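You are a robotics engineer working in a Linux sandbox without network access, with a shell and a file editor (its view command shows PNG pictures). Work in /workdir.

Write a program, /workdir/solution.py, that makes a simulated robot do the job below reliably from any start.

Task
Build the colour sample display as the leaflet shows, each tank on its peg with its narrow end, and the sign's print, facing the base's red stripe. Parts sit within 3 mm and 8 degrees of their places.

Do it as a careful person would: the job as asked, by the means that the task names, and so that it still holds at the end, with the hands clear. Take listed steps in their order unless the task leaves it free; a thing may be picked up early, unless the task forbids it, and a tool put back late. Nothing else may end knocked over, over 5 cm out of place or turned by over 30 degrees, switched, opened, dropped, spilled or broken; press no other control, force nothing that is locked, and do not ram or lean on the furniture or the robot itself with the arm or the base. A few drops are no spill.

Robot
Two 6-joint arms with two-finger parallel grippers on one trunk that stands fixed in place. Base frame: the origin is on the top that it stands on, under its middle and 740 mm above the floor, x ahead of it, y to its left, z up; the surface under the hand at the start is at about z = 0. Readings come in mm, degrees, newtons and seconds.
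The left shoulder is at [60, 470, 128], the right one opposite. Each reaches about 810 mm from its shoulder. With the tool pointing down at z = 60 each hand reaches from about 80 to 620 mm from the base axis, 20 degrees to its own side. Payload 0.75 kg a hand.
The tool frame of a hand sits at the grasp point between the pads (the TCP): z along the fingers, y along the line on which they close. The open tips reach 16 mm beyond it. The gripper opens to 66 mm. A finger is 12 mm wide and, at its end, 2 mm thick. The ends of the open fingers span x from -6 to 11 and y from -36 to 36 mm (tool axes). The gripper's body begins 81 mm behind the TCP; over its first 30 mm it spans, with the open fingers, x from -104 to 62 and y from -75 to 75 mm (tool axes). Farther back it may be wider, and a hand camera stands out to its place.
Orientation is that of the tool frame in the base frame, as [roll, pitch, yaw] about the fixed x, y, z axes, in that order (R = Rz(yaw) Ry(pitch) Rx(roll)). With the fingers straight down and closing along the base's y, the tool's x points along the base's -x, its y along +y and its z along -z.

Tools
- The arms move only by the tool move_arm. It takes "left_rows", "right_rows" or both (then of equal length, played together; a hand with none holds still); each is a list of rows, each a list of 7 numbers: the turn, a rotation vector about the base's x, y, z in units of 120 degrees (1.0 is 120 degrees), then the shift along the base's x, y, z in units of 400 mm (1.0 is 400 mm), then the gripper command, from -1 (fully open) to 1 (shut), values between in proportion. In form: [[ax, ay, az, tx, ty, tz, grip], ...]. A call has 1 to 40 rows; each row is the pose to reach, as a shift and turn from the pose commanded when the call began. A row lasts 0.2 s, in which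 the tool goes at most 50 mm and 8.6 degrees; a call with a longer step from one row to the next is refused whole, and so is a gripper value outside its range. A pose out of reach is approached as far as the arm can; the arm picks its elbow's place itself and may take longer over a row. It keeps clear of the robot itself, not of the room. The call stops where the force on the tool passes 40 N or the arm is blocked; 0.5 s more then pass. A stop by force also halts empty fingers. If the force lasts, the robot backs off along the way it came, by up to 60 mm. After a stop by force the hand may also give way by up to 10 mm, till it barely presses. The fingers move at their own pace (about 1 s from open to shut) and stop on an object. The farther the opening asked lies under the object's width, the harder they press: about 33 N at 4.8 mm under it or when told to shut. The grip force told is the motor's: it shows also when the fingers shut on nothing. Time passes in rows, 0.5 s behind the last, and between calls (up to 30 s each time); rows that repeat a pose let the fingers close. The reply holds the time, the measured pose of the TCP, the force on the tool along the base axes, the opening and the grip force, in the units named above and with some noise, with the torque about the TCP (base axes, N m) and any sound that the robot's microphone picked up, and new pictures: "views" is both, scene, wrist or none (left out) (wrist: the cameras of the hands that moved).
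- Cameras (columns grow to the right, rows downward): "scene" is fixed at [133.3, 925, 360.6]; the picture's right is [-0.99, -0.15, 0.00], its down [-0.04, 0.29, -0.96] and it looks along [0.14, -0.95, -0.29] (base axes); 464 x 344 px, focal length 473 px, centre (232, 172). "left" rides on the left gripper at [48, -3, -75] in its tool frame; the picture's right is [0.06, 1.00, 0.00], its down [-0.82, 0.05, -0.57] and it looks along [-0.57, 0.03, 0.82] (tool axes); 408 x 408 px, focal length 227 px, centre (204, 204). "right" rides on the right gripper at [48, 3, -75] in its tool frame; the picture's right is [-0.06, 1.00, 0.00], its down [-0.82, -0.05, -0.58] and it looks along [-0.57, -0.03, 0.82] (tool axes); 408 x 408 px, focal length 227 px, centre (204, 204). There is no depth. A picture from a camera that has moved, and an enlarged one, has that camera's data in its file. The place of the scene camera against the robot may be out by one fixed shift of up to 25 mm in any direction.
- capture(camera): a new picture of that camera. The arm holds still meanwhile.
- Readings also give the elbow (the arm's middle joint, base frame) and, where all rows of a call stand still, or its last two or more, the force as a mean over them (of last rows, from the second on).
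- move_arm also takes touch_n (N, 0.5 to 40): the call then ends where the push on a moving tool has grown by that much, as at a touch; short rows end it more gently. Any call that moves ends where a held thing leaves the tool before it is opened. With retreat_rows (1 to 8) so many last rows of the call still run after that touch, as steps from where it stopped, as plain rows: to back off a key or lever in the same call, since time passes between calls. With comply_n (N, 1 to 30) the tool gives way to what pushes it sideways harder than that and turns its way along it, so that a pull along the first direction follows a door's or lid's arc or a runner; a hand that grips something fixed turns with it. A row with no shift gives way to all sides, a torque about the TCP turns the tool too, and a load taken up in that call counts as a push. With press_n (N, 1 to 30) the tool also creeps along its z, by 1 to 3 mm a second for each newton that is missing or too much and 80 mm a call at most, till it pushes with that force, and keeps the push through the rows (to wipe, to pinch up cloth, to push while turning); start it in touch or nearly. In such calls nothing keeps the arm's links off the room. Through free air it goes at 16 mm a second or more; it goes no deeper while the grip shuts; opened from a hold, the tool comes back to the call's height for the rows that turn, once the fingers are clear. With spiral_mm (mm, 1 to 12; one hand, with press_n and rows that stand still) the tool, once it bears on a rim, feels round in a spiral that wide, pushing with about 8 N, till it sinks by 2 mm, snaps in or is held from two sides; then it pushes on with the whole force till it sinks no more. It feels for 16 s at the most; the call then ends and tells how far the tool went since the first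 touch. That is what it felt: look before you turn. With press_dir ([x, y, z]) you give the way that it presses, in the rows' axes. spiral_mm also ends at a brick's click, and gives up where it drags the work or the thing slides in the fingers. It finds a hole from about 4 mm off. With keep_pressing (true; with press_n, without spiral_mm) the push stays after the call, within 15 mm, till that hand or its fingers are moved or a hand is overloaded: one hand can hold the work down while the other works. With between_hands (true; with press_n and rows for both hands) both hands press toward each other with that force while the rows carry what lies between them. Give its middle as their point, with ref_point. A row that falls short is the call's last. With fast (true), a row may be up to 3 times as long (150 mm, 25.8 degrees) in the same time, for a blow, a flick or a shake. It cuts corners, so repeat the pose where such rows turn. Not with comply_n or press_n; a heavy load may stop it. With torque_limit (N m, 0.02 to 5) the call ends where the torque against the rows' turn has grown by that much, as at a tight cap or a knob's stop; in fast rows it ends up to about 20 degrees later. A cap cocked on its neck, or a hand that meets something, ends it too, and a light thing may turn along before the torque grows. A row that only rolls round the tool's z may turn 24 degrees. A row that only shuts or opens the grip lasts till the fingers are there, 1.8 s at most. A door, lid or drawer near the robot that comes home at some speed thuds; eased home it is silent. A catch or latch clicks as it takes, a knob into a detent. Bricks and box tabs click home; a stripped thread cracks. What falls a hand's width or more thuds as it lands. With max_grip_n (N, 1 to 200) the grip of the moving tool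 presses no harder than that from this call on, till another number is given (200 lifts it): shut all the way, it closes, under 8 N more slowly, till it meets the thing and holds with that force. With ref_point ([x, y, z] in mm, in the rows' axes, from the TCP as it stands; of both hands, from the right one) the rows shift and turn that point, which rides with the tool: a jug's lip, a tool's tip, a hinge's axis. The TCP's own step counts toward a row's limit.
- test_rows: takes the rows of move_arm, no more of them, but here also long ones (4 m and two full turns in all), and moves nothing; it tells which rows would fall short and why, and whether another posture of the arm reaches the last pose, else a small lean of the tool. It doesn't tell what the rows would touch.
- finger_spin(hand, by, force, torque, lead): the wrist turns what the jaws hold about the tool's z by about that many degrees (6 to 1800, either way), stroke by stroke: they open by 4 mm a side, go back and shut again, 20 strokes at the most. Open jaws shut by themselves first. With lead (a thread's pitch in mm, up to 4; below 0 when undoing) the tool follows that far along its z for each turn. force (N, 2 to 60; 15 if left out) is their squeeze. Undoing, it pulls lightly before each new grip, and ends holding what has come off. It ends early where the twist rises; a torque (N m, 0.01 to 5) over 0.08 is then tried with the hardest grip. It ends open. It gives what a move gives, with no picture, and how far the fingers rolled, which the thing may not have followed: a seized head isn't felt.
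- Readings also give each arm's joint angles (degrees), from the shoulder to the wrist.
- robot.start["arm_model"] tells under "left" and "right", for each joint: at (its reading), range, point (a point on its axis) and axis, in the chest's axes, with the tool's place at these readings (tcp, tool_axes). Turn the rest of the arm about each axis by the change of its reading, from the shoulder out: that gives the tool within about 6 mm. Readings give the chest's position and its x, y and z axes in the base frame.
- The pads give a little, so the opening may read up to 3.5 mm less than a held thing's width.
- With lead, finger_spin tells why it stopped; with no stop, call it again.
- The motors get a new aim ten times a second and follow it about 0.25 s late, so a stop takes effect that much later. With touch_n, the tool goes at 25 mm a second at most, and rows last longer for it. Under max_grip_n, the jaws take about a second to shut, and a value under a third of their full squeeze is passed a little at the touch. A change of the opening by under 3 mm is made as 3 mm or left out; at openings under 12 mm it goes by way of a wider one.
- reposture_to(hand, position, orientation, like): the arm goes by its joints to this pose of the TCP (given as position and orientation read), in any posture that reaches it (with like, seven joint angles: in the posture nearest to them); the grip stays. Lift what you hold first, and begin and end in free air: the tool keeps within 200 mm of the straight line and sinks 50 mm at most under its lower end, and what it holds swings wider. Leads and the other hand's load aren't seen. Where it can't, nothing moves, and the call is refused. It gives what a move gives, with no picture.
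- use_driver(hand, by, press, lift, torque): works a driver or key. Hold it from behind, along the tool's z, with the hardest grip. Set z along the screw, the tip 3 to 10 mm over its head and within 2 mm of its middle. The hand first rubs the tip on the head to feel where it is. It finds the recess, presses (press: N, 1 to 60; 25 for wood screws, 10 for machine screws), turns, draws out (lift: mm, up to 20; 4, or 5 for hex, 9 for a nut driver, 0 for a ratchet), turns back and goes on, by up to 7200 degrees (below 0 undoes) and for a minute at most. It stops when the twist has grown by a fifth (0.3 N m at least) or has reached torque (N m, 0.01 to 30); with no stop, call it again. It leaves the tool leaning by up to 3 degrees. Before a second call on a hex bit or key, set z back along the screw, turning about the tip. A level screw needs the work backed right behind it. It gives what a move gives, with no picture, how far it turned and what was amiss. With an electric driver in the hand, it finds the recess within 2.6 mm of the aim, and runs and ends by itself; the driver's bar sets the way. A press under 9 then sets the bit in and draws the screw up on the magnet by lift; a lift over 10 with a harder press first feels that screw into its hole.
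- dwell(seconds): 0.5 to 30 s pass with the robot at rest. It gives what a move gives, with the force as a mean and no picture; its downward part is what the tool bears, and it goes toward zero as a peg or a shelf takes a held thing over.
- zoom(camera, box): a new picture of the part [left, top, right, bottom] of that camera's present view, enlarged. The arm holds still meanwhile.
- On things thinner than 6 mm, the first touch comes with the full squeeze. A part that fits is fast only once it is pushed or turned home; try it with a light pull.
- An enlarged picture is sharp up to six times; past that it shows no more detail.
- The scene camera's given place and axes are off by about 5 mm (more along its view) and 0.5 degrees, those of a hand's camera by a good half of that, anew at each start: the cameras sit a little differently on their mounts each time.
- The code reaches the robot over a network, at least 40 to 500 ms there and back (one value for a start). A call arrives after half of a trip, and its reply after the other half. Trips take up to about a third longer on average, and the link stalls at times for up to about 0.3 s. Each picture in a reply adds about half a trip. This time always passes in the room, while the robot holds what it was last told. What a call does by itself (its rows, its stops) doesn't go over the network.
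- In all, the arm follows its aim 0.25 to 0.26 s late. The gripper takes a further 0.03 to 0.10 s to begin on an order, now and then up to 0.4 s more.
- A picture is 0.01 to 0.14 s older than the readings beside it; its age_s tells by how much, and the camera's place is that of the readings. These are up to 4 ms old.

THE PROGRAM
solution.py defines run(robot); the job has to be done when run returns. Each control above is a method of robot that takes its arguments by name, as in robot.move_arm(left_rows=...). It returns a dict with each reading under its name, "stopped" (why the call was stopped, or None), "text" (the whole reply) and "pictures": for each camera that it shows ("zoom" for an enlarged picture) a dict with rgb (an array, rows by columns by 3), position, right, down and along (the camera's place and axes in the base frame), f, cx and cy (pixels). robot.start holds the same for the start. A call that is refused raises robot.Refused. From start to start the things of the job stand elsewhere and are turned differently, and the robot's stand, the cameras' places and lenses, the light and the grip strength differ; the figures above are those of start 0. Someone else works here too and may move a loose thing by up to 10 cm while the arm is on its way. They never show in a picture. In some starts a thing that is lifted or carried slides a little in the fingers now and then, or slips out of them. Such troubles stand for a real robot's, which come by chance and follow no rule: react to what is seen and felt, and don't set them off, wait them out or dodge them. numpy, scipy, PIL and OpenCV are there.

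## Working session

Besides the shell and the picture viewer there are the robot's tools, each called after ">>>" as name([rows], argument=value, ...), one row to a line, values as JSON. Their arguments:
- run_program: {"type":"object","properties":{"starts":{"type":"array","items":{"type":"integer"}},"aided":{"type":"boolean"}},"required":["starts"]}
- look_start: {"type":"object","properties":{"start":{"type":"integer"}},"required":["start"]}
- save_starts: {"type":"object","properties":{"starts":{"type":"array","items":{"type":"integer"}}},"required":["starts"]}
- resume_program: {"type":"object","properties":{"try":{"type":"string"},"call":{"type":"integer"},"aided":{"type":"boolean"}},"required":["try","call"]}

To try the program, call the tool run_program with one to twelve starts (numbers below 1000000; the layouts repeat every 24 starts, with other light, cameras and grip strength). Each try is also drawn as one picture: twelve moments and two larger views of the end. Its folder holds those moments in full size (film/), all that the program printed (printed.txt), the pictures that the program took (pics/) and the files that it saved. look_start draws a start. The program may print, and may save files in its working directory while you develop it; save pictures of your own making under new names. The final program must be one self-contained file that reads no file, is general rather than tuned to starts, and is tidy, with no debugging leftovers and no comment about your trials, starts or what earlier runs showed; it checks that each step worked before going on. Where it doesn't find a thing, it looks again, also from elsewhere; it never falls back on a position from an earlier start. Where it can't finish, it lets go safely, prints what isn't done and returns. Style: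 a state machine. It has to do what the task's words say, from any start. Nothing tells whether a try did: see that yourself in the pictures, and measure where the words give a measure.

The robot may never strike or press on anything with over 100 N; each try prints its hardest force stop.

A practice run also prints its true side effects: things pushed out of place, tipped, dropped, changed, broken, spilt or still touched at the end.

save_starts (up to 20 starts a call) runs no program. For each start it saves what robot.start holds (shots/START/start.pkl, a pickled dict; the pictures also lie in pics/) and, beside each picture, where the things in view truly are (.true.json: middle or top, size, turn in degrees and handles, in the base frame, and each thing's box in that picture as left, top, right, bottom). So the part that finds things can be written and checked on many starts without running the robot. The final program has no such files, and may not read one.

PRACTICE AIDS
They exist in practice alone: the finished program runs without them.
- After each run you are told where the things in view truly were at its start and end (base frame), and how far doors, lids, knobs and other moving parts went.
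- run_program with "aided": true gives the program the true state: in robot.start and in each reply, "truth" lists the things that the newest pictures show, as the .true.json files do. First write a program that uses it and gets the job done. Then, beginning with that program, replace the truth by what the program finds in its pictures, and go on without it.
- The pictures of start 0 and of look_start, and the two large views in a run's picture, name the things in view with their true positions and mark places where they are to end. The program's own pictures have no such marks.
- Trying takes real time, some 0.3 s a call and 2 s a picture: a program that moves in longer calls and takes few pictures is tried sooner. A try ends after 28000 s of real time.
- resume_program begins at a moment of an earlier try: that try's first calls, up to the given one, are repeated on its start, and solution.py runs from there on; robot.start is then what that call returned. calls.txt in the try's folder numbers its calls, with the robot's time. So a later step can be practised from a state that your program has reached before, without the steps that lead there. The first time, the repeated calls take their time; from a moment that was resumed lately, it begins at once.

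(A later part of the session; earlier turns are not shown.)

```bash
cd /workdir && cat src/c_fit.py src/d_arm.py
```

```text
# ----------------------------------------------------------------------------------------------
# Pictures, and fitting a known shape to their edges
# ----------------------------------------------------------------------------------------------
BINS = 8
POINTS_ALIKE = 6  # so many neighbours along an edge share their error


def sample(image, uv):
    uv = uv.astype(np.float32)
    return cv2.remap(image, uv[..., 0], uv[..., 1], cv2.INTER_CUBIC, borderMode=cv2.BORDER_REPLICATE)


class Camera:
    """An arm's camera at the joint vector q: its pose T, and as blind what the robot itself hides."""

    def __init__(self, arm, q, picture=None):
        picture = picture or arm.robot.start['pictures'][arm.name]
        self.arm, self.q, self.f = arm, q, picture['f']
        self.stance = arm.opening, arm.other.q, arm.other.opening
        self.centre = np.array([picture['cx'], picture['cy']]) - 0.5
        self.size = np.array(picture['rgb'].shape[1::-1])
        self.follow_calibration()

    def follow_calibration(self):
        self.T = self.arm.camera_at(self.q)
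        self.blind = cv2.dilate(self.mask(self.arm.covers(self.q, *self.stance)), np.ones((5, 5), np.uint8))

    @property
    def eye(self):
        return self.T[:3, 3]

    def moved(self, M):
        camera = copy.copy(self)
        camera.T = M @ self.T
        return camera

    def project(self, points):
        local = (np.asarray(points, float) - self.eye) @ self.T[:3, :3]
        return local[..., :2] / np.maximum(local[..., 2:], 1e-2) * self.f + self.centre

    def mask(self, solids):
        """The pixels that these convex solids, given by their corners, take up."""
        mask = np.zeros(self.size[::-1], np.uint8)
        for corners in solids:
            depth = (corners - self.eye) @ self.T[:3, 2] - 4
            front, behind = corners[depth > 0], corners[depth <= 0]
            if len(front):
                share = depth[depth > 0, None] / (depth[depth > 0, None] - depth[depth <= 0])
                cuts = front[:, None] + share[..., None] * (behind - front[:, None])
                uv = np.clip(self.project(np.vstack([front, cuts.reshape(-1, 3)])), -30000, 30000)
                cv2.fillConvexPoly(mask, cv2.convexHull(np.round(uv).astype(np.int32)), 1)
        return mask

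    def jacobian(self, points, origin):
        """How the pixels of points move when their body is nudged about origin: (n, 2, 6)."""
        local = (points - self.eye) @ self.T[:3, :3]
        axes, depth = self.T[:3, :3].T, local[:, 2, None, None]
        shift = self.f / depth * (axes[:2] - local[:, :2, None] / depth * axes[2])
        return np.concatenate([np.cross((points - origin)[:, None], shift) * RAD, shift], 2)

    def rays(self, uv):
        xy = (np.asarray(uv, float) - self.centre) / self.f
        return np.concatenate([xy, np.ones(xy.shape[:-1] + (1,))], -1) @ self.T[:3, :3].T

    def on_plane(self, uv, height):
        rays = self.rays(uv)
        return self.eye + rays * ((height - self.eye[2]) / np.minimum(rays[..., 2:], -1e-3))

    def sees(self, points, margin=4):
        uv = self.project(points)
        inside = ((uv >= margin) & (uv <= self.size - 1 - margin)).all(-1)
        u, v = np.moveaxis(np.where(inside[..., None], uv, 0).round().astype(int), -1, 0)
        return inside & (self.blind[v, u] == 0) & ((points - self.eye) @ self.T[:3, 2] > 10)


class View(Camera):
    """A camera with the picture that it has just taken."""

    def __init__(self, arm, picture):
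        super().__init__(arm, arm.q, picture)
        self.rgb = picture['rgb']
        self.image = cv2.GaussianBlur(16 * np.sqrt(self.rgb.astype(np.float32) + 6), (0, 0), 0.8)
        gx, gy = (cv2.Sobel(self.image, cv2.CV_32F, *d) / 8 for d in ((1, 0), (0, 1)))
        strongest = (gx ** 2 + gy ** 2).argmax(2)[..., None]
        self.gx, self.gy = (np.take_along_axis(g, strongest, 2)[..., 0] for g in (gx, gy))
        self.noise = max(0.35, float(np.percentile(np.hypot(self.gx, self.gy), 35)))
        self.distances = self.hues = self.shade = None

    def edge_distances(self):
        """Per direction of its normal, the distance to the nearest edge: (weak/strong, BINS, rows, cols)."""
        if self.distances is None:
            direction = np.arctan2(self.gy, self.gx) / np.pi * BINS
            gx, gy = (self.gx * 64).astype(np.int16), (self.gy * 64).astype(np.int16)
            self.distances = np.empty((2, BINS) + self.blind.shape, np.uint8)
            for level, limit in enumerate((1.0 + 2 * self.noise, 4.5 + 2 * self.noise)):
                edges = (cv2.Canny(gx, gy, 48 * limit, 64 * limit, L2gradient=True) > 0) & (self.blind == 0)
                for k in range(BINS):
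                    mine = edges & (abs((direction - k + BINS / 2) % BINS - BINS / 2) < 0.9)
                    distance = cv2.distanceTransform((~mine).astype(np.uint8), cv2.DIST_L2, 5)
                    self.distances[level, k] = np.minimum(distance * 4, 255)
        return self.distances

    def edges_across(self, uv, normals, reach):
        """Along each normal: where the likeliest edge within reach lies, and how clear it is (0..1)."""
        steps = np.arange(-reach - 1, reach + 1.01, 0.5)
        along = normals[:, None] * steps[:, None] + uv[:, None]
        side = normals[:, None, ::-1] * [-2, 2]
        profile = sum(sample(self.image, along + k * side) for k in (-1, 0, 1)) / 3
        slope = np.linalg.norm(profile[:, 2:] - profile[:, :-2], axis=2)
        middle, steps = slope[:, 1:-1], steps[2:-2]
        peaks = (middle >= slope[:, 2:]) & (middle > slope[:, :-2])
        best = (peaks * np.sqrt(middle) * np.exp(-(steps / (0.75 * reach)) ** 2)).argmax(1)
        rows = np.arange(len(uv))
        a, b, c = (slope[rows, best + k] for k in range(3))
        offset = steps[best] + np.clip(0.25 * (a - c) / (a - 2 * b + c - 1e-9), -0.25, 0.25)
        floor = 0.8 + 2 * self.noise
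        return offset, peaks[rows, best] * np.clip((b - floor) / (1.5 * floor), 0, 1)


def unhidden(points, eye, bodies):
    """Which points can be seen from eye past the solids of the bodies, given as (shape, pose)."""
    clear = np.ones(len(points), bool)
    for shape, T in bodies:
        back = inv(T)
        local, origin = apply(back, points), apply(back, eye)
        ways = unit(local - origin)
        aside = np.linalg.norm(np.cross(ways, shape.middle - origin), axis=1)
        close = np.flatnonzero(clear & (aside < norm(shape.box[0] - shape.middle)))
        local = local[close]
        near = local @ shape.planes[:, :, :3].reshape(-1, 3).T + shape.planes[:, :, 3].ravel() + 0.1
        near = near.reshape((len(local),) + shape.planes.shape[:2])
        far = shape.planes[:, :, :3] @ origin + shape.planes[:, :, 3] + 0.1
        crossing = near / (near - far + 1e-12)
        enter = np.where(near > far, crossing, 0).max(2, initial=0)
        leave = np.where(near < far, crossing, 1).min(2, initial=1)
        clear[close] = ~(enter < leave).any(1)
    return clear


def outline(view, shape, T, others, spacing):
    """The shape's edge points that the view should show, in the shape's frame, with their normals there."""
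    points, tangents = shape.edge_points(view, T, spacing)
    world = apply(T, points)
    keep = np.flatnonzero(view.sees(world))
    keep = keep[unhidden(world[keep], view.eye, [(shape, T), *others])]
    along = view.project(world[keep] + 0.01 * tangents[keep] @ T[:3, :3].T) - view.project(world[keep])
    return points[keep], unit(along[:, ::-1] * [-1, 1])


class Fit:
    """A fitted pose T, its covariance, and the share of the expected edge points that were found.

    loose is the nudge against which the fewest of the expected points were found, and weakest their share.
    """

    def __init__(self, T, covariance, agreement, loose=None, weakest=1.0):
        self.T, self.covariance, self.loose, self.weakest = T, covariance, loose, weakest
        self.found = float(agreement.sum())
        self.quality, self.score = self.found / (len(agreement) + 4), 2 * self.found - len(agreement)


def edge_misses(view, shape, T, others, reach, origin):
    """For each point of the outline: how a nudge about origin moves it, how far off its edge lies, and how clearly."""
    points, normals = outline(view, shape, T, others, 4)
    if not len(points):
        return np.zeros((0, 6)), np.zeros(0), np.zeros(0)
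    world = apply(T, points)
    return (np.einsum('ni,nij->nj', normals, view.jacobian(world, origin)),
            *view.edges_across(view.project(world), normals, reach))


def robust_step(misses, information, away, reach):
    """One Gauss-Newton step that disregards stray edges, its Hessian, and how well each point then agrees."""
    J, offset, weight = map(np.concatenate, zip(*misses))
    step = np.zeros(len(away))
    for scale in np.geomspace(reach, reach / 4, 5):
        robust = weight / (1 + ((offset - J @ step) / scale) ** 2) ** 2
        hessian = (J.T * robust) @ J + information
        step = np.linalg.solve(hessian, J.T @ (robust * offset) - information @ away)
    return step, hessian, np.sqrt(weight) * np.exp(-((offset - J @ step) / 1.3) ** 4)


def information_of(spread):
    return np.linalg.inv(spread.T @ spread + 1e-6 * np.eye(6))


def refine(views, shape, T, prior, spread, others=(), reaches=(5, 3, 2, 2)):
    """Draws the outline onto the edges next to it, tied loosely to the prior pose."""
    for reach in reaches:
        misses = [edge_misses(view, shape, T, others, reach, T[:3, 3]) for view in views]
        step, hessian, agreement = robust_step(misses, information_of(spread), difference(T, prior), reach)
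        T = nudge(T, step)
    J, known = np.vstack([J for J, _, _ in misses]), information_of(spread)
    shares, ways = eigh((J.T * agreement) @ J + 20 * known, J.T @ J + 20 * known)
    loose = ways[:, 0] / np.sqrt(ways[:, 0] @ known @ ways[:, 0])
    return Fit(T, np.linalg.inv(hessian), agreement, loose, shares[0])


def relate(sightings, spreads, x, origin, reaches):
    """Refines several small motions x about origin at once, each tied to nought by its spread.

    A sighting is (view, shape, pose, what may hide it, the sign with which each motion shifts it in that view).
    Returns the motions, their covariance, and for each sighting how well its points agree.
    """
    information = POINTS_ALIKE * block_diag(*map(information_of, spreads))
    for reach in reaches:
        misses = []
        for view, shape, T, others, signs in sightings:
            J, *seen = edge_misses(view, shape, motion(signs @ x, origin) @ T, others, reach, origin)
            misses.append((np.kron(signs, J), *seen))
        step, hessian, agreement = robust_step(misses, information, x.ravel(), reach)
        x = x + step.reshape(x.shape)
    ends = np.cumsum([len(J) for J, _, _ in misses])
    return x, POINTS_ALIKE * np.linalg.inv(hessian), np.split(agreement, ends[:-1])


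def search(views, shape, T, spread, others, rng):
    """A few well-separated poses within the spread at which the outline meets edges of its direction."""
    probes, across = [], []
    for view in views:
        points, normals = outline(view, shape, T, others, 4)
        pick = rng.permutation(len(points))[:300 // len(views)]
        if len(pick):
            world = apply(T, points[pick])
            direction = np.round(np.arctan2(normals[pick, 1], normals[pick, 0]) / np.pi * BINS).astype(int) % BINS
            probes.append((view, view.project(world), view.jacobian(world, T[:3, 3]) @ spread.T, direction))
            across.append(np.einsum('ni,nij->nj', normals[pick], probes[-1][2]))
    if not probes:
        return [T]
    flow, across = np.concatenate([probe[2] for probe in probes]).reshape(-1, len(spread)), np.vstack(across)
    metric = flow.T @ flow / len(across)
    gains, modes = np.linalg.eigh(metric)
    gains = np.sqrt(np.maximum(gains, 1e-9))
    leverage = (across * np.linalg.solve(across.T @ across + 30 * np.eye(len(spread)), across.T).T).sum(1)
    weights = (0.25 / len(across) + 0.25 * leverage / (leverage.sum() + 1e-9)).astype(np.float32)

    def score(z, blur):
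        closeness = np.exp(-0.5 * (np.arange(256) / 4 / blur) ** 2).astype(np.float32)
        marks = []
        for view, uv, J, direction in probes:
            moved = (z @ J.reshape(-1, len(spread)).T).reshape(len(z), -1, 2) + uv + 0.5
            u, v = (np.clip(moved[..., k], 0, view.size[k] - 1).astype(int) for k in range(2))
            marks.append(closeness[view.edge_distances()[:, direction, v, u]].sum(0))
        return np.hstack(marks) @ weights - 0.006 * (z ** 2).sum(1)

    def leaders(z, blur, count):
        z, chosen = z[np.argsort(-score(z, blur))], []
        while len(z) and len(chosen) < count:
            chosen.append(z[0])
            gap = z - z[0]
            z = z[((gap @ metric) * gap).sum(1) > (1.2 * blur) ** 2]
        return np.array(chosen)

    blur = np.clip(gains[-1] / 2.5, 1.5, 12)
    z = leaders(np.vstack([np.zeros(len(spread)), 1.2 * rng.standard_normal((1500, len(spread)))]), blur, 12)
    for blur in np.geomspace(blur, 1.2, 6):
        jitter = rng.standard_normal((len(z), 70, len(spread))) * np.minimum(0.55 * blur / gains, 0.5)
        z = leaders(np.vstack([z, (z[:, None] + jitter @ modes.T).reshape(-1, len(spread))]), blur, 10)
    values = score(z, blur)
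    return [nudge(T, x) for x in z[values > values[0] - 0.12][:4] @ spread]


def locate(views, shape, T, spread, others=(), enough=0.8):
    """The best fit of the shape within the spread round T."""
    def merit(fit):
        away = difference(fit.T, T)
        return fit.quality + 0.1 * fit.weakest - 0.002 * away @ information_of(spread) @ away

    def improved(fit, centre, ways):
        starts = search(views, shape, centre, ways, others, rng)
        return max([fit] + [refine(views, shape, start, T, spread, others, (4, 2, 2)) for start in starts], key=merit)

    best, rng = refine(views, shape, T, T, spread, others), np.random.default_rng(0)
    if best.quality < enough:
        best = improved(best, T, spread)
    if best.quality < enough:
        best = improved(best, best.T, spread / 2)
    if best.weakest < 0.4:
        best = improved(best, best.T, 3 * best.loose[None])
    return best


# ----------------------------------------------------------------------------------------------
# The arms: kinematics, calibration, and moving soft joints precisely
# ----------------------------------------------------------------------------------------------
UPPER_ARM, FOREARM, HAND = np.array([59.55, 0, 300]), 300.0, 199.8
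LOW, HIGH = np.array([-60, -42, 21, -100, 14, -171]), np.array([115, 72, 164, 100, 122, 171])
PARKED = np.array([14.0, -22, 100, 0, 102, 0])
SAG = np.array([0, 0.16, 0.10, 0.6, 0.2, 0.1])
TRAIL = np.array([0.31, 0.6, 0.45, 0.15, 0.16, 0.4])
FRICTION = np.array([0.25, 0.58, 0.33, 0.05, 0.08, 0.18])
MOST_SLACK = np.array([0.6, 2.2, 1.2, 0.7, 0.5, 0.5])
TOUCH_FORCE, PRESS_FORCE = 2.0, 7.0
ERROR_SPREAD = np.r_[[0.35] * 3, [2.5] * 3, 1.2, 0.6, 0.6, 3.5, 2, 2, 0.06, 0.2, 0.3, 0.3, [3.5] * 3]
UNCALIBRATED_SLOP, MAX_OPENING = 25.0, 66.0
ROW_SHIFT, ROW_TURN, MAX_ROWS = 38.0, 8.0, 40


class Setback(Exception):
    """A step could not be made or did not work."""


def camera_pose(picture):
    u, _, vt = np.linalg.svd(np.array([picture['right'], picture['down'], picture['along']], float).T)
    return pose(picture['position'], u @ vt)


def line(A, B, step=12.0):
    """Poses from A (left out) to B along a straight line."""
    x = difference(B, A)
    count = int(max(norm(x[3:]) / step, norm(x[:3]) / 5)) + 1
    return np.array([nudge(A, x * (k + 1) / count) for k in range(count)])


class Arm:
    """One arm. Joint vectors q are as the motors read them; poses are true ones, after calibration."""

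    def __init__(self, robot, name):
        self.robot, self.name = robot, name
        self.side = 1 if name == 'right' else -1
        self.shoulder = np.array(robot.start['arm_model'][name]['point'][1]) + robot.start['chest position']
        self.errors, self.slop = np.zeros(len(ERROR_SPREAD)), UNCALIBRATED_SLOP
        self.read(robot.start)
        picture = robot.start['pictures'][name]
        self.nominal_mount = inv(self.forward(self.q)) @ camera_pose(picture)
        self.f, self.pixels = picture['f'], len(picture['rgb'])
        self.aim, self.grip = self.resting_aim(self.q), -1.0
        self.other = self.wood = self.part = self.hold = self.grasp = self.way_out = None

    # Kinematics. These take one pose or joint vector, or an array of them.
    def frames(self, q):
        """The frames of the upper arm, the forearm and the tool."""
        q = np.asarray(q).T
        upper = pose(self.shoulder, rz(self.side * q[0]) @ ry(q[1]))
        fore = upper @ pose(UPPER_ARM, ry(q[2]))
        wrist = fore @ pose(FOREARM * Z, rz(self.side * q[3]) @ ry(q[4]) @ rz(self.side * q[5]))
        return upper, fore, wrist @ pose(HAND * Z)

    def forward(self, q):
        return self.frames(q)[2]

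    def inverse(self, T):
        x, y, z = (T[..., :3, 3] - HAND * T[..., :3, 2] - self.shoulder).T
        upper, bend = norm(UPPER_ARM), np.arctan2(UPPER_ARM[0], UPPER_ARM[2])
        cosine = (x ** 2 + y ** 2 + z ** 2 - upper ** 2 - FOREARM ** 2) / (2 * upper * FOREARM)
        elbow, waist = np.arccos(np.clip(cosine, -1, 1)), np.arctan2(y, x)
        lift = np.arctan2(np.hypot(x, y), z) - np.arctan2(FOREARM * np.sin(elbow), upper + FOREARM * np.cos(elbow))
        M = ry(-(lift + elbow) / RAD) @ rz(-waist / RAD) @ T[..., :3, :3]
        return np.degrees([self.side * waist, lift - bend, elbow + bend,
                           self.side * np.arctan2(M[..., 1, 2], M[..., 0, 2]), np.arccos(np.clip(M[..., 2, 2], -1, 1)),
                           self.side * np.arctan2(M[..., 2, 1], -M[..., 2, 0])]).T

    def loads(self, q):
        """Roughly the torque of the arm's own weight on each joint, in N m."""
        upper, fore, tool = self.frames(q)
        elbow, wrist = fore[..., :3, 3], tool[..., :3, 3] - HAND * tool[..., :3, 2]
        outward = np.cross(upper[..., :3, 1], Z)
        twist = 0.9 * np.cross(Z, tool[..., :3, :3] @ [-10, 0, 100])
        about_elbow = (1.35 * (wrist - elbow) * outward + twist * upper[..., :3, 1]).sum(-1)
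        about_shoulder = about_elbow + 2.28 * ((elbow - self.shoulder) * outward).sum(-1)
        axes = self.side * fore[..., :3, 2], unit(np.cross(fore[..., :3, 2], tool[..., :3, 2]))
        return 9.81e-3 * np.array([0 * about_elbow, about_shoulder, about_elbow,
                                   *((twist * axis).sum(-1) for axis in axes), 0 * about_elbow]).T

    def resting_aim(self, q):
        return q - SAG * self.loads(q)

    def true_joints(self, q, errors=None):
        """The errors: the camera's mount (6), the joints' offsets (6), their flex under load (4), a shift (3)."""
        errors = self.errors if errors is None else errors
        return q + errors[6:12] + np.r_[0, errors[12:16], 0] * (self.loads(q) - [0, 8, 4, 0, 0, 0])

    def true_frames(self, q, errors=None):
        errors = self.errors if errors is None else errors
        return [pose(errors[16:]) @ T for T in self.frames(self.true_joints(q, errors))]

    def tool_at(self, q):
        return self.true_frames(q)[2]

    def camera_at(self, q, errors=None):
        errors = self.errors if errors is None else errors
        return self.true_frames(q, errors)[2] @ nudge(self.nominal_mount, errors[:6])

    def joints_for(self, T):
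        q = self.inverse(pose(-self.errors[16:]) @ T)
        return 2 * q - self.true_joints(q)

    def room(self, T):
        """How many degrees the tightest joint has to spare at this pose; negative if out of reach."""
        q = self.inverse(pose(-self.errors[16:]) @ T) - self.errors[6:12]
        return np.minimum(q - LOW, HIGH - q).min(-1)

    @property
    def tool(self):
        return self.tool_at(self.q)

    @property
    def mount(self):
        return nudge(self.nominal_mount, self.errors[:6])

    def box_round(self, points):
        """The square of the camera's picture that holds the points, or None if that is nearly all of it."""
        local = apply(inv(self.camera_at(self.q)), points)
        uv = np.clip(local[:, :2] / np.maximum(local[:, 2:], 1) * self.f + self.pixels / 2, 0, self.pixels)
        half = int(max(np.ptp(uv, axis=0).max() / 2 + 8, self.pixels / 12))
        u, v = np.clip((uv.min(0) + uv.max(0)) / 2, half, self.pixels - half).astype(int).tolist()
        return [u - half, v - half, u + half, v + half] if half < 0.45 * self.pixels else None

    # The room that the arm takes up
    def bodies(self, q=None, opening=None):
        """Its links as (shape, pose), the fingers first."""
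        *links, tool = self.true_frames(self.q if q is None else q)
        return hand_bodies(tool, self.opening if opening is None else opening) + [
            (shape, T) for (shape, _), T in zip(LINKS, links)]

    def covers(self, q, opening, other_q, other_opening):
        """The solids of the robot that may be in this arm's picture."""
        bodies = self.bodies(q, opening)
        return [apply(T, solid) for shape, T in bodies[:2] + bodies[3:] + self.other.bodies(other_q, other_opening)
                for solid in shape.solids]

    def spheres(self, qs, opening, load=None):
        """For each joint vector, spheres (x, y, z, radius) over the arm and the points that its hand carries."""
        upper, fore, tool = self.true_frames(qs)
        sets = [(tool, hand_spheres(opening, load) + (0, 0, 0, self.slop)), (fore, LINKS[1][1]), (upper, ELBOW_SPHERES)]
        return np.concatenate([placed(T, spheres) for T, spheres in sets], 1)

    def own_gaps(self, qs, opening, load=None):
        """For each joint vector, the room between the hand with its load and the upper arm."""
        upper, _, tool = self.frames(qs)
        return gaps(placed(inv(upper) @ tool, hand_spheres(opening, load)), [(LINKS[0][0], np.eye(4))])

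    # Moving
    def read(self, reply):
        R = Rotation.from_euler('xyz', reply[self.name + '_orientation'], degrees=True).as_matrix()
        self.q = self.inverse(pose(reply[self.name + '_position'], R))
        self.opening, self.force = reply[self.name + '_opening'], np.array(reply[self.name + '_wrist_force'])

    def send(self, aims, **options):
        """One call through these joint aims."""
        steps = difference(self.forward(aims), self.forward(self.aim)) / ([120] * 3 + [400] * 3)
        rows = [[*map(float, step), self.grip] for step in steps]
        try:
            reply = self.robot.move_arm(**{self.name + '_rows': rows}, **options)
        except self.robot.Refused as refusal:
            raise Setback(str(refusal))
        self.aim = aims[-1]
        trouble = reply['stopped'] or next((reply[key] for key in reply if 'out of reach' in key), None)
        for arm in (self, self.other):
            arm.read(reply)
            if trouble:
                arm.aim = arm.resting_aim(arm.q)
        if trouble:
            raise Setback(trouble)

    def rows_through(self, aims, speed):
        """Aims along the same way, one row apart at this speed, easing in and out."""
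        fine = np.vstack([np.linspace(a, b, int(abs(b - a).max() / 4) + 1, endpoint=False)
                          for a, b in zip(aims, aims[1:])] + [aims[-1:]])
        poses = self.forward(fine)
        steps = difference(poses[1:], poses[:-1])
        cost = np.maximum(np.linalg.norm(steps[:, :3], axis=1) / ROW_TURN,
                          np.linalg.norm(steps[:, 3:], axis=1) / (ROW_SHIFT * speed))
        run = np.r_[0, np.cumsum(cost + 1e-6)]
        ends = np.cumsum(np.r_[0.5, np.ones(int(run[-1] + 0.15)), 0.35])
        return np.array([np.interp(ends / ends[-1] * run[-1], run, joint) for joint in fine.T]).T

    def follow(self, targets, speed=1.0):
        """Moves through joint targets in free air, allowing for sag and friction."""
        way = np.vstack([self.q, targets])
        heading = np.clip(np.diff(way, axis=0) / 0.3, -1, 1)
        rows = self.rows_through(np.vstack([self.aim, self.resting_aim(way[1:]) + TRAIL * heading]), speed)
        for first in range(0, len(rows), MAX_ROWS):
            self.send(rows[first:first + MAX_ROWS])
        rest = self.resting_aim(self.q)
        sliding = (abs(heading[-1]) == 1) & (abs(self.q - way[0]) > 1)
        self.aim = np.where(sliding, (self.aim + rest + TRAIL * heading[-1]) / 2, self.aim)
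        self.aim = np.clip(self.aim, rest - 1.3 * TRAIL, rest + 1.3 * TRAIL)

    def go(self, T, speed=1.0):
        """Moves the tool along a straight line."""
        way = line(self.tool, T)
        if self.room(way).min() < -3:
            raise Setback('out of reach')
        self.follow(self.joints_for(way), speed)

    def creep(self, T, keys, touching=False):
        """One small step that brings the key points (tool axes) to where T has them, sparing joints a reversal."""
        def measure(P):
            points = apply(P, keys) * (1, 1, 0.5) / np.sqrt(len(keys))
            return np.r_[points.ravel(), 0.8 / RAD * P[:3, :3].ravel()]

        now = measure(self.tool)
        J = np.array([(measure(P) - now) / 0.01 for P in self.tool_at(self.q + 0.01 * np.eye(6))]).T
        slack, free = self.aim - self.resting_aim(self.q), np.ones(6, bool)
        for _ in range(3):
            step = np.linalg.solve(J.T @ J * np.outer(free, free) + 0.1 * np.eye(6), free * (J.T @ (measure(T) - now)))
            free &= (step * slack >= 0) | (abs(step) * np.linalg.norm(J, axis=0) > 0.4)
        step = step * free * min(1, 5 / (abs(step).max() + 1e-9))
        step += np.sign(step) * np.maximum(FRICTION - slack * np.sign(step), 0)
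        if touching:
            step = np.clip(slack + step, -MOST_SLACK, MOST_SLACK) - slack
        self.send(self.rows_through(np.array([self.aim, self.aim + step]), 0.25))
        if not touching:
            rest = self.resting_aim(self.q)
            self.aim = np.clip(self.aim, rest - 1.5 * FRICTION, rest + 1.5 * FRICTION)

    def misses(self, T, keys, up):
        """How far the key points are aside from where T has them, as vectors, and how far above."""
        errors = apply(self.tool, keys) - apply(T, keys)
        return errors - np.outer(errors @ up, up), (errors @ up).mean()

    def settle(self, T, keys, up, tolerance):
        """Creeps down onto T, against the direction up, or until it is borne. Returns how far off the keys end."""
        free = max(self.force @ up, 3)
        for steps_left in range(9, -1, -1):
            aside, above = self.misses(T, keys, up)
            aside = np.linalg.norm(aside, axis=1).max()
            there = aside < tolerance * (1 + 0.4 * (steps_left < 5)) and -2.5 < above < 1.5
            if there or not steps_left or self.force @ up > free + PRESS_FORCE:
                return max(aside, abs(above))
            height = max(above - max(2, 0.55 * above), 0 if aside < 1.5 * tolerance else 1.2)
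            self.creep(shifted(T, height * up), keys)

    def press(self, T, keys):
        """Creeps down to T until something bears the hand, giving way to what guides it from the side."""
        first, free, stalls = self.misses(T, keys, Z)[1], np.clip(self.force[2], 3, 7), 0
        for _ in range(16):
            aside, above = self.misses(T, keys, Z)
            if above < -1.5 or stalls == 2 or self.force[2] > free + PRESS_FORCE:
                break
            inside = first - above > 5
            given = inside * aside.mean(0) / max(norm(aside.mean(0)), 1)
            self.creep(shifted(T, given + max(above - (3.5 if inside else 2.2), -2.5) * Z), keys, touching=True)
            borne = above - self.misses(T, keys, Z)[1] < 0.6 and self.force[2] > free + TOUCH_FORCE
            stalls = stalls + 1 if borne else 0

    def relax(self):
        """Takes the push off whatever the hand bears on."""
        rest = self.resting_aim(self.q)
        self.send(self.rows_through(np.array([self.aim, np.clip(self.aim, rest - FRICTION, rest + FRICTION)]), 0.25))

    def set_opening(self, opening):
        grip = float(np.clip(1 - 2 * opening / MAX_OPENING, -1, 1))
        if grip != self.grip:
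            self.grip = grip
            self.send(self.aim[None])

    def grips(self, width):
        """Whether the shut fingers have something of that width between them."""
        return self.grip == 1 and abs(self.opening + 1 - width) < min(0.47 * width, 3.5)


def hand_bodies(tool, opening):
    mirror = np.diag([1.0, -1, 1])
    return [(ONE_FINGER, tool @ pose(side * opening / 2 * Y, R)) for side, R in ((-1, mirror), (1, np.eye(3)))] + [
        (HAND_BODY, tool)]


def hand_spheres(opening, load=None):
    points = np.vstack(fingers_at(opening, FINGER_SKIN) + ([] if load is None else [load]))
    return np.vstack([HAND_SPHERES, np.c_[points, np.zeros(len(points))]])


def placed(poses, spheres):
    radii = np.broadcast_to(spheres[:, 3:], (len(poses), len(spheres), 1))
    return np.concatenate([apply(poses, spheres[:, :3]), radii], 2)


def gaps(spheres, bodies, most=30.0):
    """For each set of spheres, the least distance to the bodies, up to most."""
    flat = spheres.reshape(-1, 4)
    least = np.full(len(flat), most)
    low, high = (flat[:, :3] + side * (flat[:, 3:] + most) for side in (-1, 1))
    low, high = np.ascontiguousarray(low.T), np.ascontiguousarray(high.T)
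    for shape, T in bodies:
        box = apply(T, shape.box)
        near = np.flatnonzero(((low < box.max(0)[:, None]) & (high > box.min(0)[:, None])).all(0))
        if len(near):
            distances = shape.distances(apply(inv(T), flat[near, :3])) - flat[near, 3]
            least[near] = np.minimum(least[near], distances)
    return least.reshape(spheres.shape[:2]).min(1)


def heights(spheres):
    return (spheres[..., 2] - spheres[..., 3]).min(1)
```

```bash
cd /workdir && cat src/e_find.py src/f_cell.py src/g_calibrate.py
```

```text
# ----------------------------------------------------------------------------------------------
# Finding things by their colour. Hues are log(red/green) and log(blue/green), relative to the table's wood.
# ----------------------------------------------------------------------------------------------
HUES = {'wood': (0.02, -0.03), 'grey': (-0.15, 0.27), 'blue': (-0.40, 0.80), 'purple': (0.25, 0.85),
        'red': (0.85, 0.33), 'orange': (0.52, -0.38), 'yellow': (0.05, -0.85), 'green': (-0.78, -0.17),
        'teal': (-0.90, 0.32)}
SHADES = {'black': (-9, -0.35), 'white': (-0.3, 9), 'pale': (-0.6, 9)}


def tones(rgb):
    logs = np.log(cv2.GaussianBlur(rgb.astype(np.float32), (0, 0), 1) + 8)
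    return np.dstack([logs[..., 0] - logs[..., 1], logs[..., 2] - logs[..., 1], logs.mean(2)])


def wood_tone(views):
    """How the table looks to the camera that took these views."""
    pixels = np.vstack([tones(view.rgb)[::3, ::3][view.blind[::3, ::3] == 0] for view in views])
    wood = np.median(pixels[abs(pixels[:, 0] - pixels[:, 1] - 0.55) < 0.33], axis=0)
    for _ in range(3):
        wood = np.median(pixels[np.linalg.norm(pixels[:, :2] - wood[:2], axis=1) < 0.12], axis=0)
    return wood


def coloured(view, colour):
    """The view's pixels of that colour."""
    if view.hues is None:
        tone = tones(view.rgb) - view.arm.wood
        hues = np.array(list(HUES.values()), np.float32)
        view.hues = (np.clip(tone[..., :2], (-0.9, -0.75), 0.9) @ hues.T - (hues ** 2).sum(1) / 2).argmax(2).astype(np.uint8)
        view.shade = tone[..., 2]
    if colour == 'printed':
        return ~coloured(view, 'wood')
    if colour in SHADES:
        return coloured(view, 'grey') & (view.shade > SHADES[colour][0]) & (view.shade < SHADES[colour][1])
    return view.hues == list(HUES).index(colour)


def lying(shape, *turns):
    """The poses in which the shape, so turned, rests on the table with its middle over the origin."""
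    return [pose(-R @ shape.middle * (1, 1, 0) - (shape.corners @ R[2]).min() * Z, R) for R in turns]


def probes(shape, section, step):
    """Points on the shape and just round it, in the plane of its broadest section."""
    steps = np.arange(-70, 71) * step
    points = apply(section, grid(steps, steps, [0]))
    solid = (shape.distances(points) < 0).reshape(len(steps), -1).astype(np.uint8)
    order = np.random.default_rng(0).permutation(len(points))
    inward, outward = (cv2.distanceTransform(mask, cv2.DIST_L2, 3).ravel()[order] for mask in (solid, 1 - solid))
    points = points[order]
    return (np.vstack([points[inward > 3.5][:15], points[(inward > 1.5) & (inward < 3.5)][:25]]),
            points[(outward > 2) & (outward < 4.5)][:40])


class Kind:
    """How a shape is found: its probes, the poses in which it may rest, and how far off a find may be."""

    def __init__(self, shape, inside_and_around, rests, turn, shift, two_ways=False, area=TABLE):
        self.shape, (self.inside, self.around), self.rests = shape, inside_and_around, np.array(rests)
        self.turn, self.shift, self.two_ways, self.area = turn, shift, two_ways, area

    def spread(self, T):
        level = pose(apply(T, self.shape.middle), rz(yaw_of(T)) if tilt_of(T) < 45 else np.eye(3))
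        return play(T, self.turn, self.shift, level)

    def ways_round(self, T):
        """T, and T turned round if the colour's patch doesn't tell the two apart."""
        middle = pose(apply(T, self.inside.mean(0)))
        return [T, middle @ pose(R=rz(180)) @ inv(middle) @ T][:1 + self.two_ways]


def hunt(views, kind, colour, things, rng):
    """Poses at which the kind covers pixels of the colour and no more, as (contrast, pose)."""
    rests, area, maps = kind.rests, kind.area, []
    for view in views:
        mine = coloured(view, colour)
        hidden = view.mask([solid for thing in things for solid in thing.solids()])
        alike = view.mask([solid for thing in things for solid in thing.solids(colour)])
        unknown = (view.blind | cv2.dilate(alike, np.ones((5, 5), np.uint8)) | hidden & ~mine) > 0
        mine = cv2.morphologyEx((mine & ~unknown).astype(np.uint8), cv2.MORPH_OPEN, np.ones((2, 2), np.uint8))
        pixels = np.argwhere(mine)[:, ::-1]
        spots, rays = view.on_plane(pixels, 20), unit(view.rays(pixels))
        rays = rays[((spots[:, :2] > area[0]) & (spots[:, :2] < area[1])).all(1) & (rays[:, 2] < -0.5)]
        if len(rays) > 12:
            layers = cv2.GaussianBlur(np.dstack([mine, ~unknown]).astype(np.float32), (0, 0), 1.2)
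            layers[[0, -1]] = layers[:, [0, -1]] = 0
            maps.append((view, layers, np.c_[np.broadcast_to(view.eye, rays.shape), rays]))
    if not maps:
        return []
    seeds = np.vstack([seeds for _, _, seeds in maps])

    def poses(guesses):
        return pose(guesses[:, :3] * (1, 1, 0), rz(guesses[:, 2])) @ rests[guesses[:, 3].astype(int)]

    def contrast(guesses):
        points = apply(poses(guesses), np.vstack([kind.inside, kind.around])).astype(np.float32)
        sums = 0
        for view, layers, _ in maps:
            local = (points - view.eye.astype(np.float32)) @ view.T[:3, :3].astype(np.float32)
            scale = np.float32(view.f) / np.maximum(local[..., 2], 1)
            u, v = (local[..., k] * scale + np.float32(view.centre[k]) for k in range(2))
            sums = sums + cv2.remap(layers, u, v, cv2.INTER_LINEAR)
        inside, around = (part.mean(1) for part in np.split(sums, [len(kind.inside)], 1))
        return inside[:, 0] / (inside[:, 1] + 0.25) - around[:, 0] / (around[:, 1] + 0.05)

    def leaders(guesses, count, apart):
        guesses = guesses[((guesses[:, :2] > area[0]) & (guesses[:, :2] < area[1])).all(1)]
        if not len(guesses):
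            return guesses
        guesses, chosen = guesses[np.argsort(-contrast(guesses))], []
        while len(guesses) and len(chosen) < count:
            chosen.append(guesses[0])
            gap = guesses - guesses[0]
            turn = abs((gap[:, 2] + 180) % 360 - 180)
            guesses = guesses[(np.hypot(gap[:, 0], gap[:, 1]) > apart) | (turn > 40) | (gap[:, 3] != 0)]
        return np.array(chosen)

    count, size = 4000, norm(kind.shape.box[0] - kind.shape.middle)
    guesses = np.c_[np.zeros((count, 2)), rng.uniform(-180, 180, count), rng.integers(len(rests), size=count)]
    points = np.einsum('nij,nj->ni', poses(guesses)[:, :3], np.c_[rng.choice(kind.inside, count), np.ones(count)])
    eyes, rays = np.split(rng.choice(seeds, count), 2, 1)
    guesses[:, :2] = (eyes + rays * (points - eyes)[:, 2:] / rays[:, 2:] - points)[:, :2]
    for step in np.geomspace(0.3, 0.02, 7):
        guesses = leaders(guesses, 12, 0.4 * size)
        jitter = rng.standard_normal((len(guesses), 50, 4)) * [step * size, step * size, step * 60, 0]
        guesses = np.vstack([guesses, (guesses[:, None] + jitter * rng.random((50, 1))).reshape(-1, 4)])
    guesses = leaders(guesses, 6, 0.4 * size)
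    return list(zip(contrast(guesses), poses(guesses))) if len(guesses) else []


def on_leaflet(xs, ups):
    return apply(pose((0, 1, 2), rx(55)), grid(xs, ups, [0]))


def stock_kind(shape):
    """The parts in the rack are found together, by the sign's colour."""
    return Kind(shape, [apply(IN_RACK[2], points) for points in probes(SIGN, pose(R=rx(90)), 2.5)],
                [pose(RACK_TOP * Z)], (0.5, 0.5, 2), (6, 6, 1), True)


STRIPE = rectangle(0, -78.6, 0.5, 129, 6)
KINDS = {kind.shape: kind for kind in (
    Kind(BASE, probes(BASE, pose(-5 * Z), 3), [pose(BASE_TOP * Z)], (0.2, 0.2, 3), (6, 6, 0.7), True),
    Kind(LEAFLET, (on_leaflet((-198, -180, -90, 0, 90, 180, 198), (12, 35, 80, 150)), np.vstack([
        on_leaflet((-226, 226), (0, 15, 30, 50, 75)), grid(range(-200, 201, 40), [-13], [0])])),
        [pose((0, -95, 0))], (0.5, 0.2, 4), (12, 9, 1.5), area=np.array([(400, -300), (800, 300)])),
    Kind(SHELF, probes(SHELF, pose(-3 * Z), 2.5),
         [pose(6 * Z), pose(22 * Z), pose(15 * Z, ry(5)), pose(20 * Z, rx(17))], (7, 3, 2), (5, 4, 4)),
    Kind(PANEL, probes(PANEL, pose(R=ry(90)), 2), lying(PANEL, ry(90), ry(-90)), 3, 4),
    Kind(SIGN, probes(SIGN, pose(R=rx(90)), 2), lying(SIGN, rx(90), rx(-90)), 3, 4),
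    Kind(TANK, probes(TANK, pose(11 * Z), 1.6), [np.eye(4)], (0.3, 0.3, 10), (4, 4, 0.25), True))}


# ----------------------------------------------------------------------------------------------
# The work cell: what stands where, getting about in it, and looking at it
# ----------------------------------------------------------------------------------------------
MARGIN, FLOOR_MARGIN = 16.0, 45.0
UNSEEN_TABLE = solid_shape(grid((-60, 800), (-700, 900), (0, 110)), grid((580, 900), (260, 900), (0, 320)))
UNSEEN_LEAFLET = solid_shape(np.vstack([grid((460, 800), (-270, 320), [0]), grid((645, 800), (-270, 320), [270])]))
POSTER_ROLLS = grid((-165, 0), (930, 1500), (0, 320))
WALLS = solid_shape(grid((0, 200), (-200, 2000), (0, 900)), grid((-2000, 200), (-200, 0), (0, 900)), POSTER_ROLLS)
CLUTTER = solid_shape(grid((150, 900), (0, 600), (0, 80)))
NEAREST_CORNER = np.array([735.0, -580, 0])


class Thing:
    """Something on the table. T is None while its pose is unknown; it was picked from source, and last known near."""

    def __init__(self, name, shape, colour, T=None):
        self.name, self.shape, self.colour, self.T = name, shape, colour, T
        self.kind, self.holder, self.place, self.seated = KINDS.get(shape), None, None, False
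        self.source = self.near = None

    @property
    def body(self):
        return self.shape, self.T if self.holder is None else self.holder.tool @ inv(self.holder.grasp)

    def solids(self, colour=None):
        """Its solids; given a colour, only those that may show it."""
        shape, T = self.body
        if colour in (None, 'printed', *SHADES) and shape is not RACK or self.colour in ('printed', colour):
            return [apply(T, solid) for solid in shape.solids]
        return [apply(T, STRIPE)] * (shape is BASE and colour == 'red')


class Cell:
    """Both arms and what is known of the things."""

    def __init__(self, robot):
        self.robot = robot
        self.arms = self.left, self.right = Arm(robot, 'left'), Arm(robot, 'right')
        self.left.other, self.right.other = self.right, self.left
        self.base, self.rack = Thing('base', BASE, 'black'), Thing('rack', RACK, 'wood')
        self.leaflet, self.sign = Thing('leaflet', LEAFLET, 'printed'), Thing('sign', SIGN, 'teal')
        self.panels = [Thing('side panel', PANEL, 'pale') for _ in range(2)]
        self.shelves = [Thing('shelf', SHELF, 'white') for _ in range(2)]
        self.tanks = [Thing(colour + ' tank', TANK, colour) for colour in UPPER_ROW + LOWER_ROW]
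        self.parts = self.panels + self.shelves + self.tanks + [self.sign]
        places = ([(x, 9, 0) for x in SLOTS] + [(0, -36, 36), (0, 28, 74)]
                  + [(x, y, z) for y, z in ((28, 74), (-36, 36)) for x in PEGS] + [(0, 70, 76)])
        for part, place in zip(self.parts, places):
            part.place = pose(place)
        self.things = [self.base, self.rack, self.leaflet] + self.parts
        self.walls = Thing('walls', WALLS, 'printed', pose(NEAREST_CORNER))
        self.room = [Thing('fixtures', FIXTURES, 'printed', np.eye(4)), self.walls]
        self.rng = np.random.default_rng(0)

    def free_arms(self, point):
        """The arms that hold nothing, the nearest to the point first."""
        return sorted((arm for arm in self.arms if arm.part is None), key=lambda arm: norm(arm.shoulder - point))

    def move_display(self, T):
        self.base.T = T
        for part in self.parts:
            if part.seated:
                part.T = T @ part.place

    def bodies(self, *skip):
        return [thing.body for thing in self.things if thing.T is not None and thing not in skip]

    def known(self, *skip):
        """The room and the things that have been located."""
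        things = self.room + [thing for thing in self.things if thing.T is not None and thing not in skip]
        if self.rack.T is not None:
            things.append(Thing('clutter', CLUTTER, 'printed', pose((self.rack.T[1, 3] + 92) * Y)))
        return things

    def obstacles(self, *skip):
        """All that is known, and whatever may be where nothing has been located yet."""
        unseen = [UNSEEN_TABLE] * (self.rack.T is None) + [UNSEEN_LEAFLET] * (self.leaflet.T is None)
        return [thing.body for thing in self.known(*skip)] + [(shape, np.eye(4)) for shape in unseen]

    def clearance(self, arm, qs, alone=False):
        """For each joint vector, the room round the arm and its load. MARGIN is enough to travel."""
        load = None if arm.part is None else apply(inv(arm.grasp), arm.part.shape.skin)
        spheres = arm.spheres(qs, arm.opening, load)
        room = np.minimum(gaps(spheres, self.obstacles(arm.part)), heights(spheres) * MARGIN / FLOOR_MARGIN)
        room = np.minimum(room, arm.own_gaps(qs, arm.opening, load))
        return room if alone else np.minimum(room, gaps(spheres, arm.other.bodies(), 60.0) / 2)

    # Getting about
    def passable(self, arm, a, b, ends):
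        """Whether the straight way between two joint vectors is clear. Next to the route's ends, less room will do."""
        qs = np.linspace(a, b, int((abs(b - a) * LEVERS).sum() / 18) + 2)
        corners = apply(arm.forward(qs), HAND_REACH)
        need = MARGIN
        for q, room in ends:
            away = np.linalg.norm(corners - apply(arm.forward(q), HAND_REACH), axis=2).max(1)
            need = np.minimum(need, room - 1.5 + 0.15 * away)
        return all((self.clearance(arm, qs[k::4]) >= need[k::4]).all() for k in (2, 0, 1, 3) if k < len(qs))

    def vias(self, arm, start, goal):
        """Joint vectors worth passing through: first those that lead up and away from the ends, then any."""
        def hoisted(q, angle):
            return q + angle * np.array([0, -1, 0, 0, 1, 0])

        yield goal
        for step in (1, 2, 3.5, 6):
            for q in (start, goal):
                tool = arm.tool_at(q)
                yield hoisted(q, 5 * step)
                yield from (arm.joints_for(T) for T in (shifted(tool, 35 * step * Z), tool @ pose(-35 * step * Z)))
            yield hoisted((start + goal) / 2, 7 * step)
        for _ in range(150):
            shares = np.clip(self.rng.normal(self.rng.random(), 0.4, 6), 0, 1)
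            yield hoisted(start + (goal - start) * shares + self.rng.normal(0, 12, 6), self.rng.uniform(0, 35))

    def route(self, arm, goal):
        """Joint vectors that lead to the goal through free air, or None. Ways are grown from both ends."""
        def extended(ways, q):
            nearest = sorted(ways, key=lambda way: effort(way[-1] - q))[:2]
            return next((way + [q] for way in nearest if self.passable(arm, way[-1], q, ends)), None)

        ends = list(zip((arm.q, goal), self.clearance(arm, np.array([arm.q, goal]))))
        trees = [[arm.q]], [[goal]]
        for q in self.vias(arm, arm.q, goal):
            out, back = (extended(ways, q if q is goal else np.clip(q, LOW + 2, HIGH - 2)) for ways in trees)
            if out and back:
                way, route = out + back[-2::-1], []
                while len(way) > 1:
                    k = next(k for k in range(len(way) - 1, 0, -1) if k == 1 or self.passable(arm, way[0], way[k], ends))
                    way = way[k:]
                    route.append(way[0])
                return route
            for ways, way in zip(trees, (out, back)):
                if way and q is not goal:
                    ways.append(way)
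        return None

    def travel(self, arm, goal):
        """Takes the arm to a joint vector, after parking the other arm if that is in the way. False if it can't."""
        if abs(goal - arm.q).max() < 1:
            return True
        crowded = gaps(arm.spheres(goal[None], MAX_OPENING), arm.other.bodies(), 60.0)[0] < 2 * MARGIN
        way = None if crowded and arm.other.part is None else self.route(arm, goal)
        if way is None and arm.other.part is None and abs(arm.other.q - PARKED).max() > 5:
            for q in self.route(arm.other, PARKED) or []:
                arm.other.follow(q[None])
            way = self.route(arm, goal)
        for q in way or []:
            arm.follow(q[None])
        return way is not None

    # Looking
    def look(self, arm, points=None):
        """A view from the arm's camera, enlarged round the points if any are given."""
        box = None if points is None else arm.box_round(points)
        if box is None:
            picture = self.robot.capture(camera=arm.name)['pictures'][arm.name]
        else:
            picture = self.robot.zoom(camera=arm.name, box=box)['pictures']['zoom']
        return View(arm, picture)

    def viewpoints(self, arm, targets, distances, count):
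        """Free joint vectors from which the camera has one of the target points before it, at such a distance."""
        size = 3000
        yaw, lean, roll = (self.rng.uniform(*limits, size) for limits in ((-180, 180), (-40, 65), (-35, 35)))
        R = upright(yaw, lean, roll)
        sight = R @ unit(np.array([-0.15, 0, 1]))
        eyes = self.rng.choice(targets, size) - sight * self.rng.uniform(*distances, (size, 1))
        tools = pose(eyes - R @ arm.mount[:3, 3], R)
        tools = tools[arm.room(tools) > 7][:3 * count]
        if not len(tools):
            return []
        qs = arm.joints_for(tools)
        qs = qs[np.argsort(effort(qs - arm.q) * self.rng.random(len(qs)))][:2 * count]
        return qs[self.clearance(arm, qs, alone=arm.other.part is None) >= MARGIN][:count]

    def go_to_best(self, arm, qs, worth):
        """Goes to the viewpoint whose camera is worth most, given the way there. False if none can be reached."""
        values = np.array([worth(Camera(arm, q)) / (1 + effort(q - arm.q) / 25) for q in qs])
        return any(values[k] > 0 and self.travel(arm, qs[k]) for k in np.argsort(-values)[:4])

    def look_from_best(self, arm, qs, worth, points=None):
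        return self.look(arm, points) if self.go_to_best(arm, qs, worth) else None


def effort(turns):
    """Roughly the seconds that such turns of the joints take."""
    return np.linalg.norm(turns * [1.2, 1.3, 1.1, 1, 1, 1], axis=-1) / 40


LEVERS = np.array([9.0, 10, 7, 4, 4, 2.5])
HAND_REACH = np.array([(-120, 0, 60), (120, 0, 60), (0, 78, -90), (0, -78, -90)])


# ----------------------------------------------------------------------------------------------
# Calibration: the base, seen from many postures, shows how the cameras and joints differ from their readings
# ----------------------------------------------------------------------------------------------
BASE_SPREAD = np.array([0.1, 0.1, 30, 100, 100, 0.5])
SIGHTING_NOISE = np.diag([0.07] * 3 + [0.35] * 3) ** 2


class Calibration:
    """Estimates the errors of both arms and the base's pose; z holds them in units of their spreads."""

    def __init__(self, arms, base):
        self.arms, self.first_guess = arms, base
        self.z = np.zeros(2 * len(ERROR_SPREAD) + 6)
        self.covariance = np.eye(len(self.z))
        self.sightings = {arm: [] for arm in arms}

    def base(self, z=None):
        return nudge(self.first_guess, (self.z if z is None else z)[-6:] * BASE_SPREAD)

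    def errors(self, arm, z):
        return z[:-6].reshape(2, -1)[self.arms.index(arm)] * ERROR_SPREAD

    def misses(self, z, arm, qs, seen):
        return difference(arm.camera_at(qs, self.errors(arm, z)) @ seen, self.base(z))

    def doubt(self, arm, qs):
        """For each joint vector, the covariance of where the base will appear."""
        seen = inv(arm.camera_at(qs)) @ self.base()
        J = np.stack([100 * self.misses(self.z + 0.01 * e, arm, qs, seen) for e in np.eye(len(self.z))], -1)
        return J @ self.covariance @ np.swapaxes(J, 1, 2) + SIGHTING_NOISE

    def add(self, view, fit):
        """Takes in one sighting of the base. A sighting that the others contradict is thrown out."""
        weight = np.linalg.cholesky(np.linalg.inv(fit.covariance + SIGHTING_NOISE)).T
        mine = self.sightings[view.arm]
        mine.append((view.q, inv(view.T) @ fit.T, weight))
        self.solve()
        faults = np.linalg.norm(self.faults(self.z, view.arm), axis=1)
        if faults.max() > 12:
            del mine[faults.argmax()]
            self.solve()

    def faults(self, z, arm):
        qs, seen, weights = map(np.array, zip(*self.sightings[arm]))
        return np.einsum('nij,nj->ni', weights, self.misses(z, arm, qs, seen))

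    def solve(self):
        def residuals(z):
            return np.concatenate([self.faults(z, arm).ravel() for arm in self.arms if self.sightings[arm]] + [z])

        solution = least_squares(residuals, self.z, loss='soft_l1', f_scale=2.5, ftol=1e-4, max_nfev=20)
        self.z, self.covariance = solution.x, np.linalg.inv(solution.jac.T @ solution.jac)
        for arm in self.arms:
            arm.errors = self.errors(arm, self.z)
            arm.slop = UNCALIBRATED_SLOP * max(1 - len(self.sightings[arm]) / 4, 0)
```

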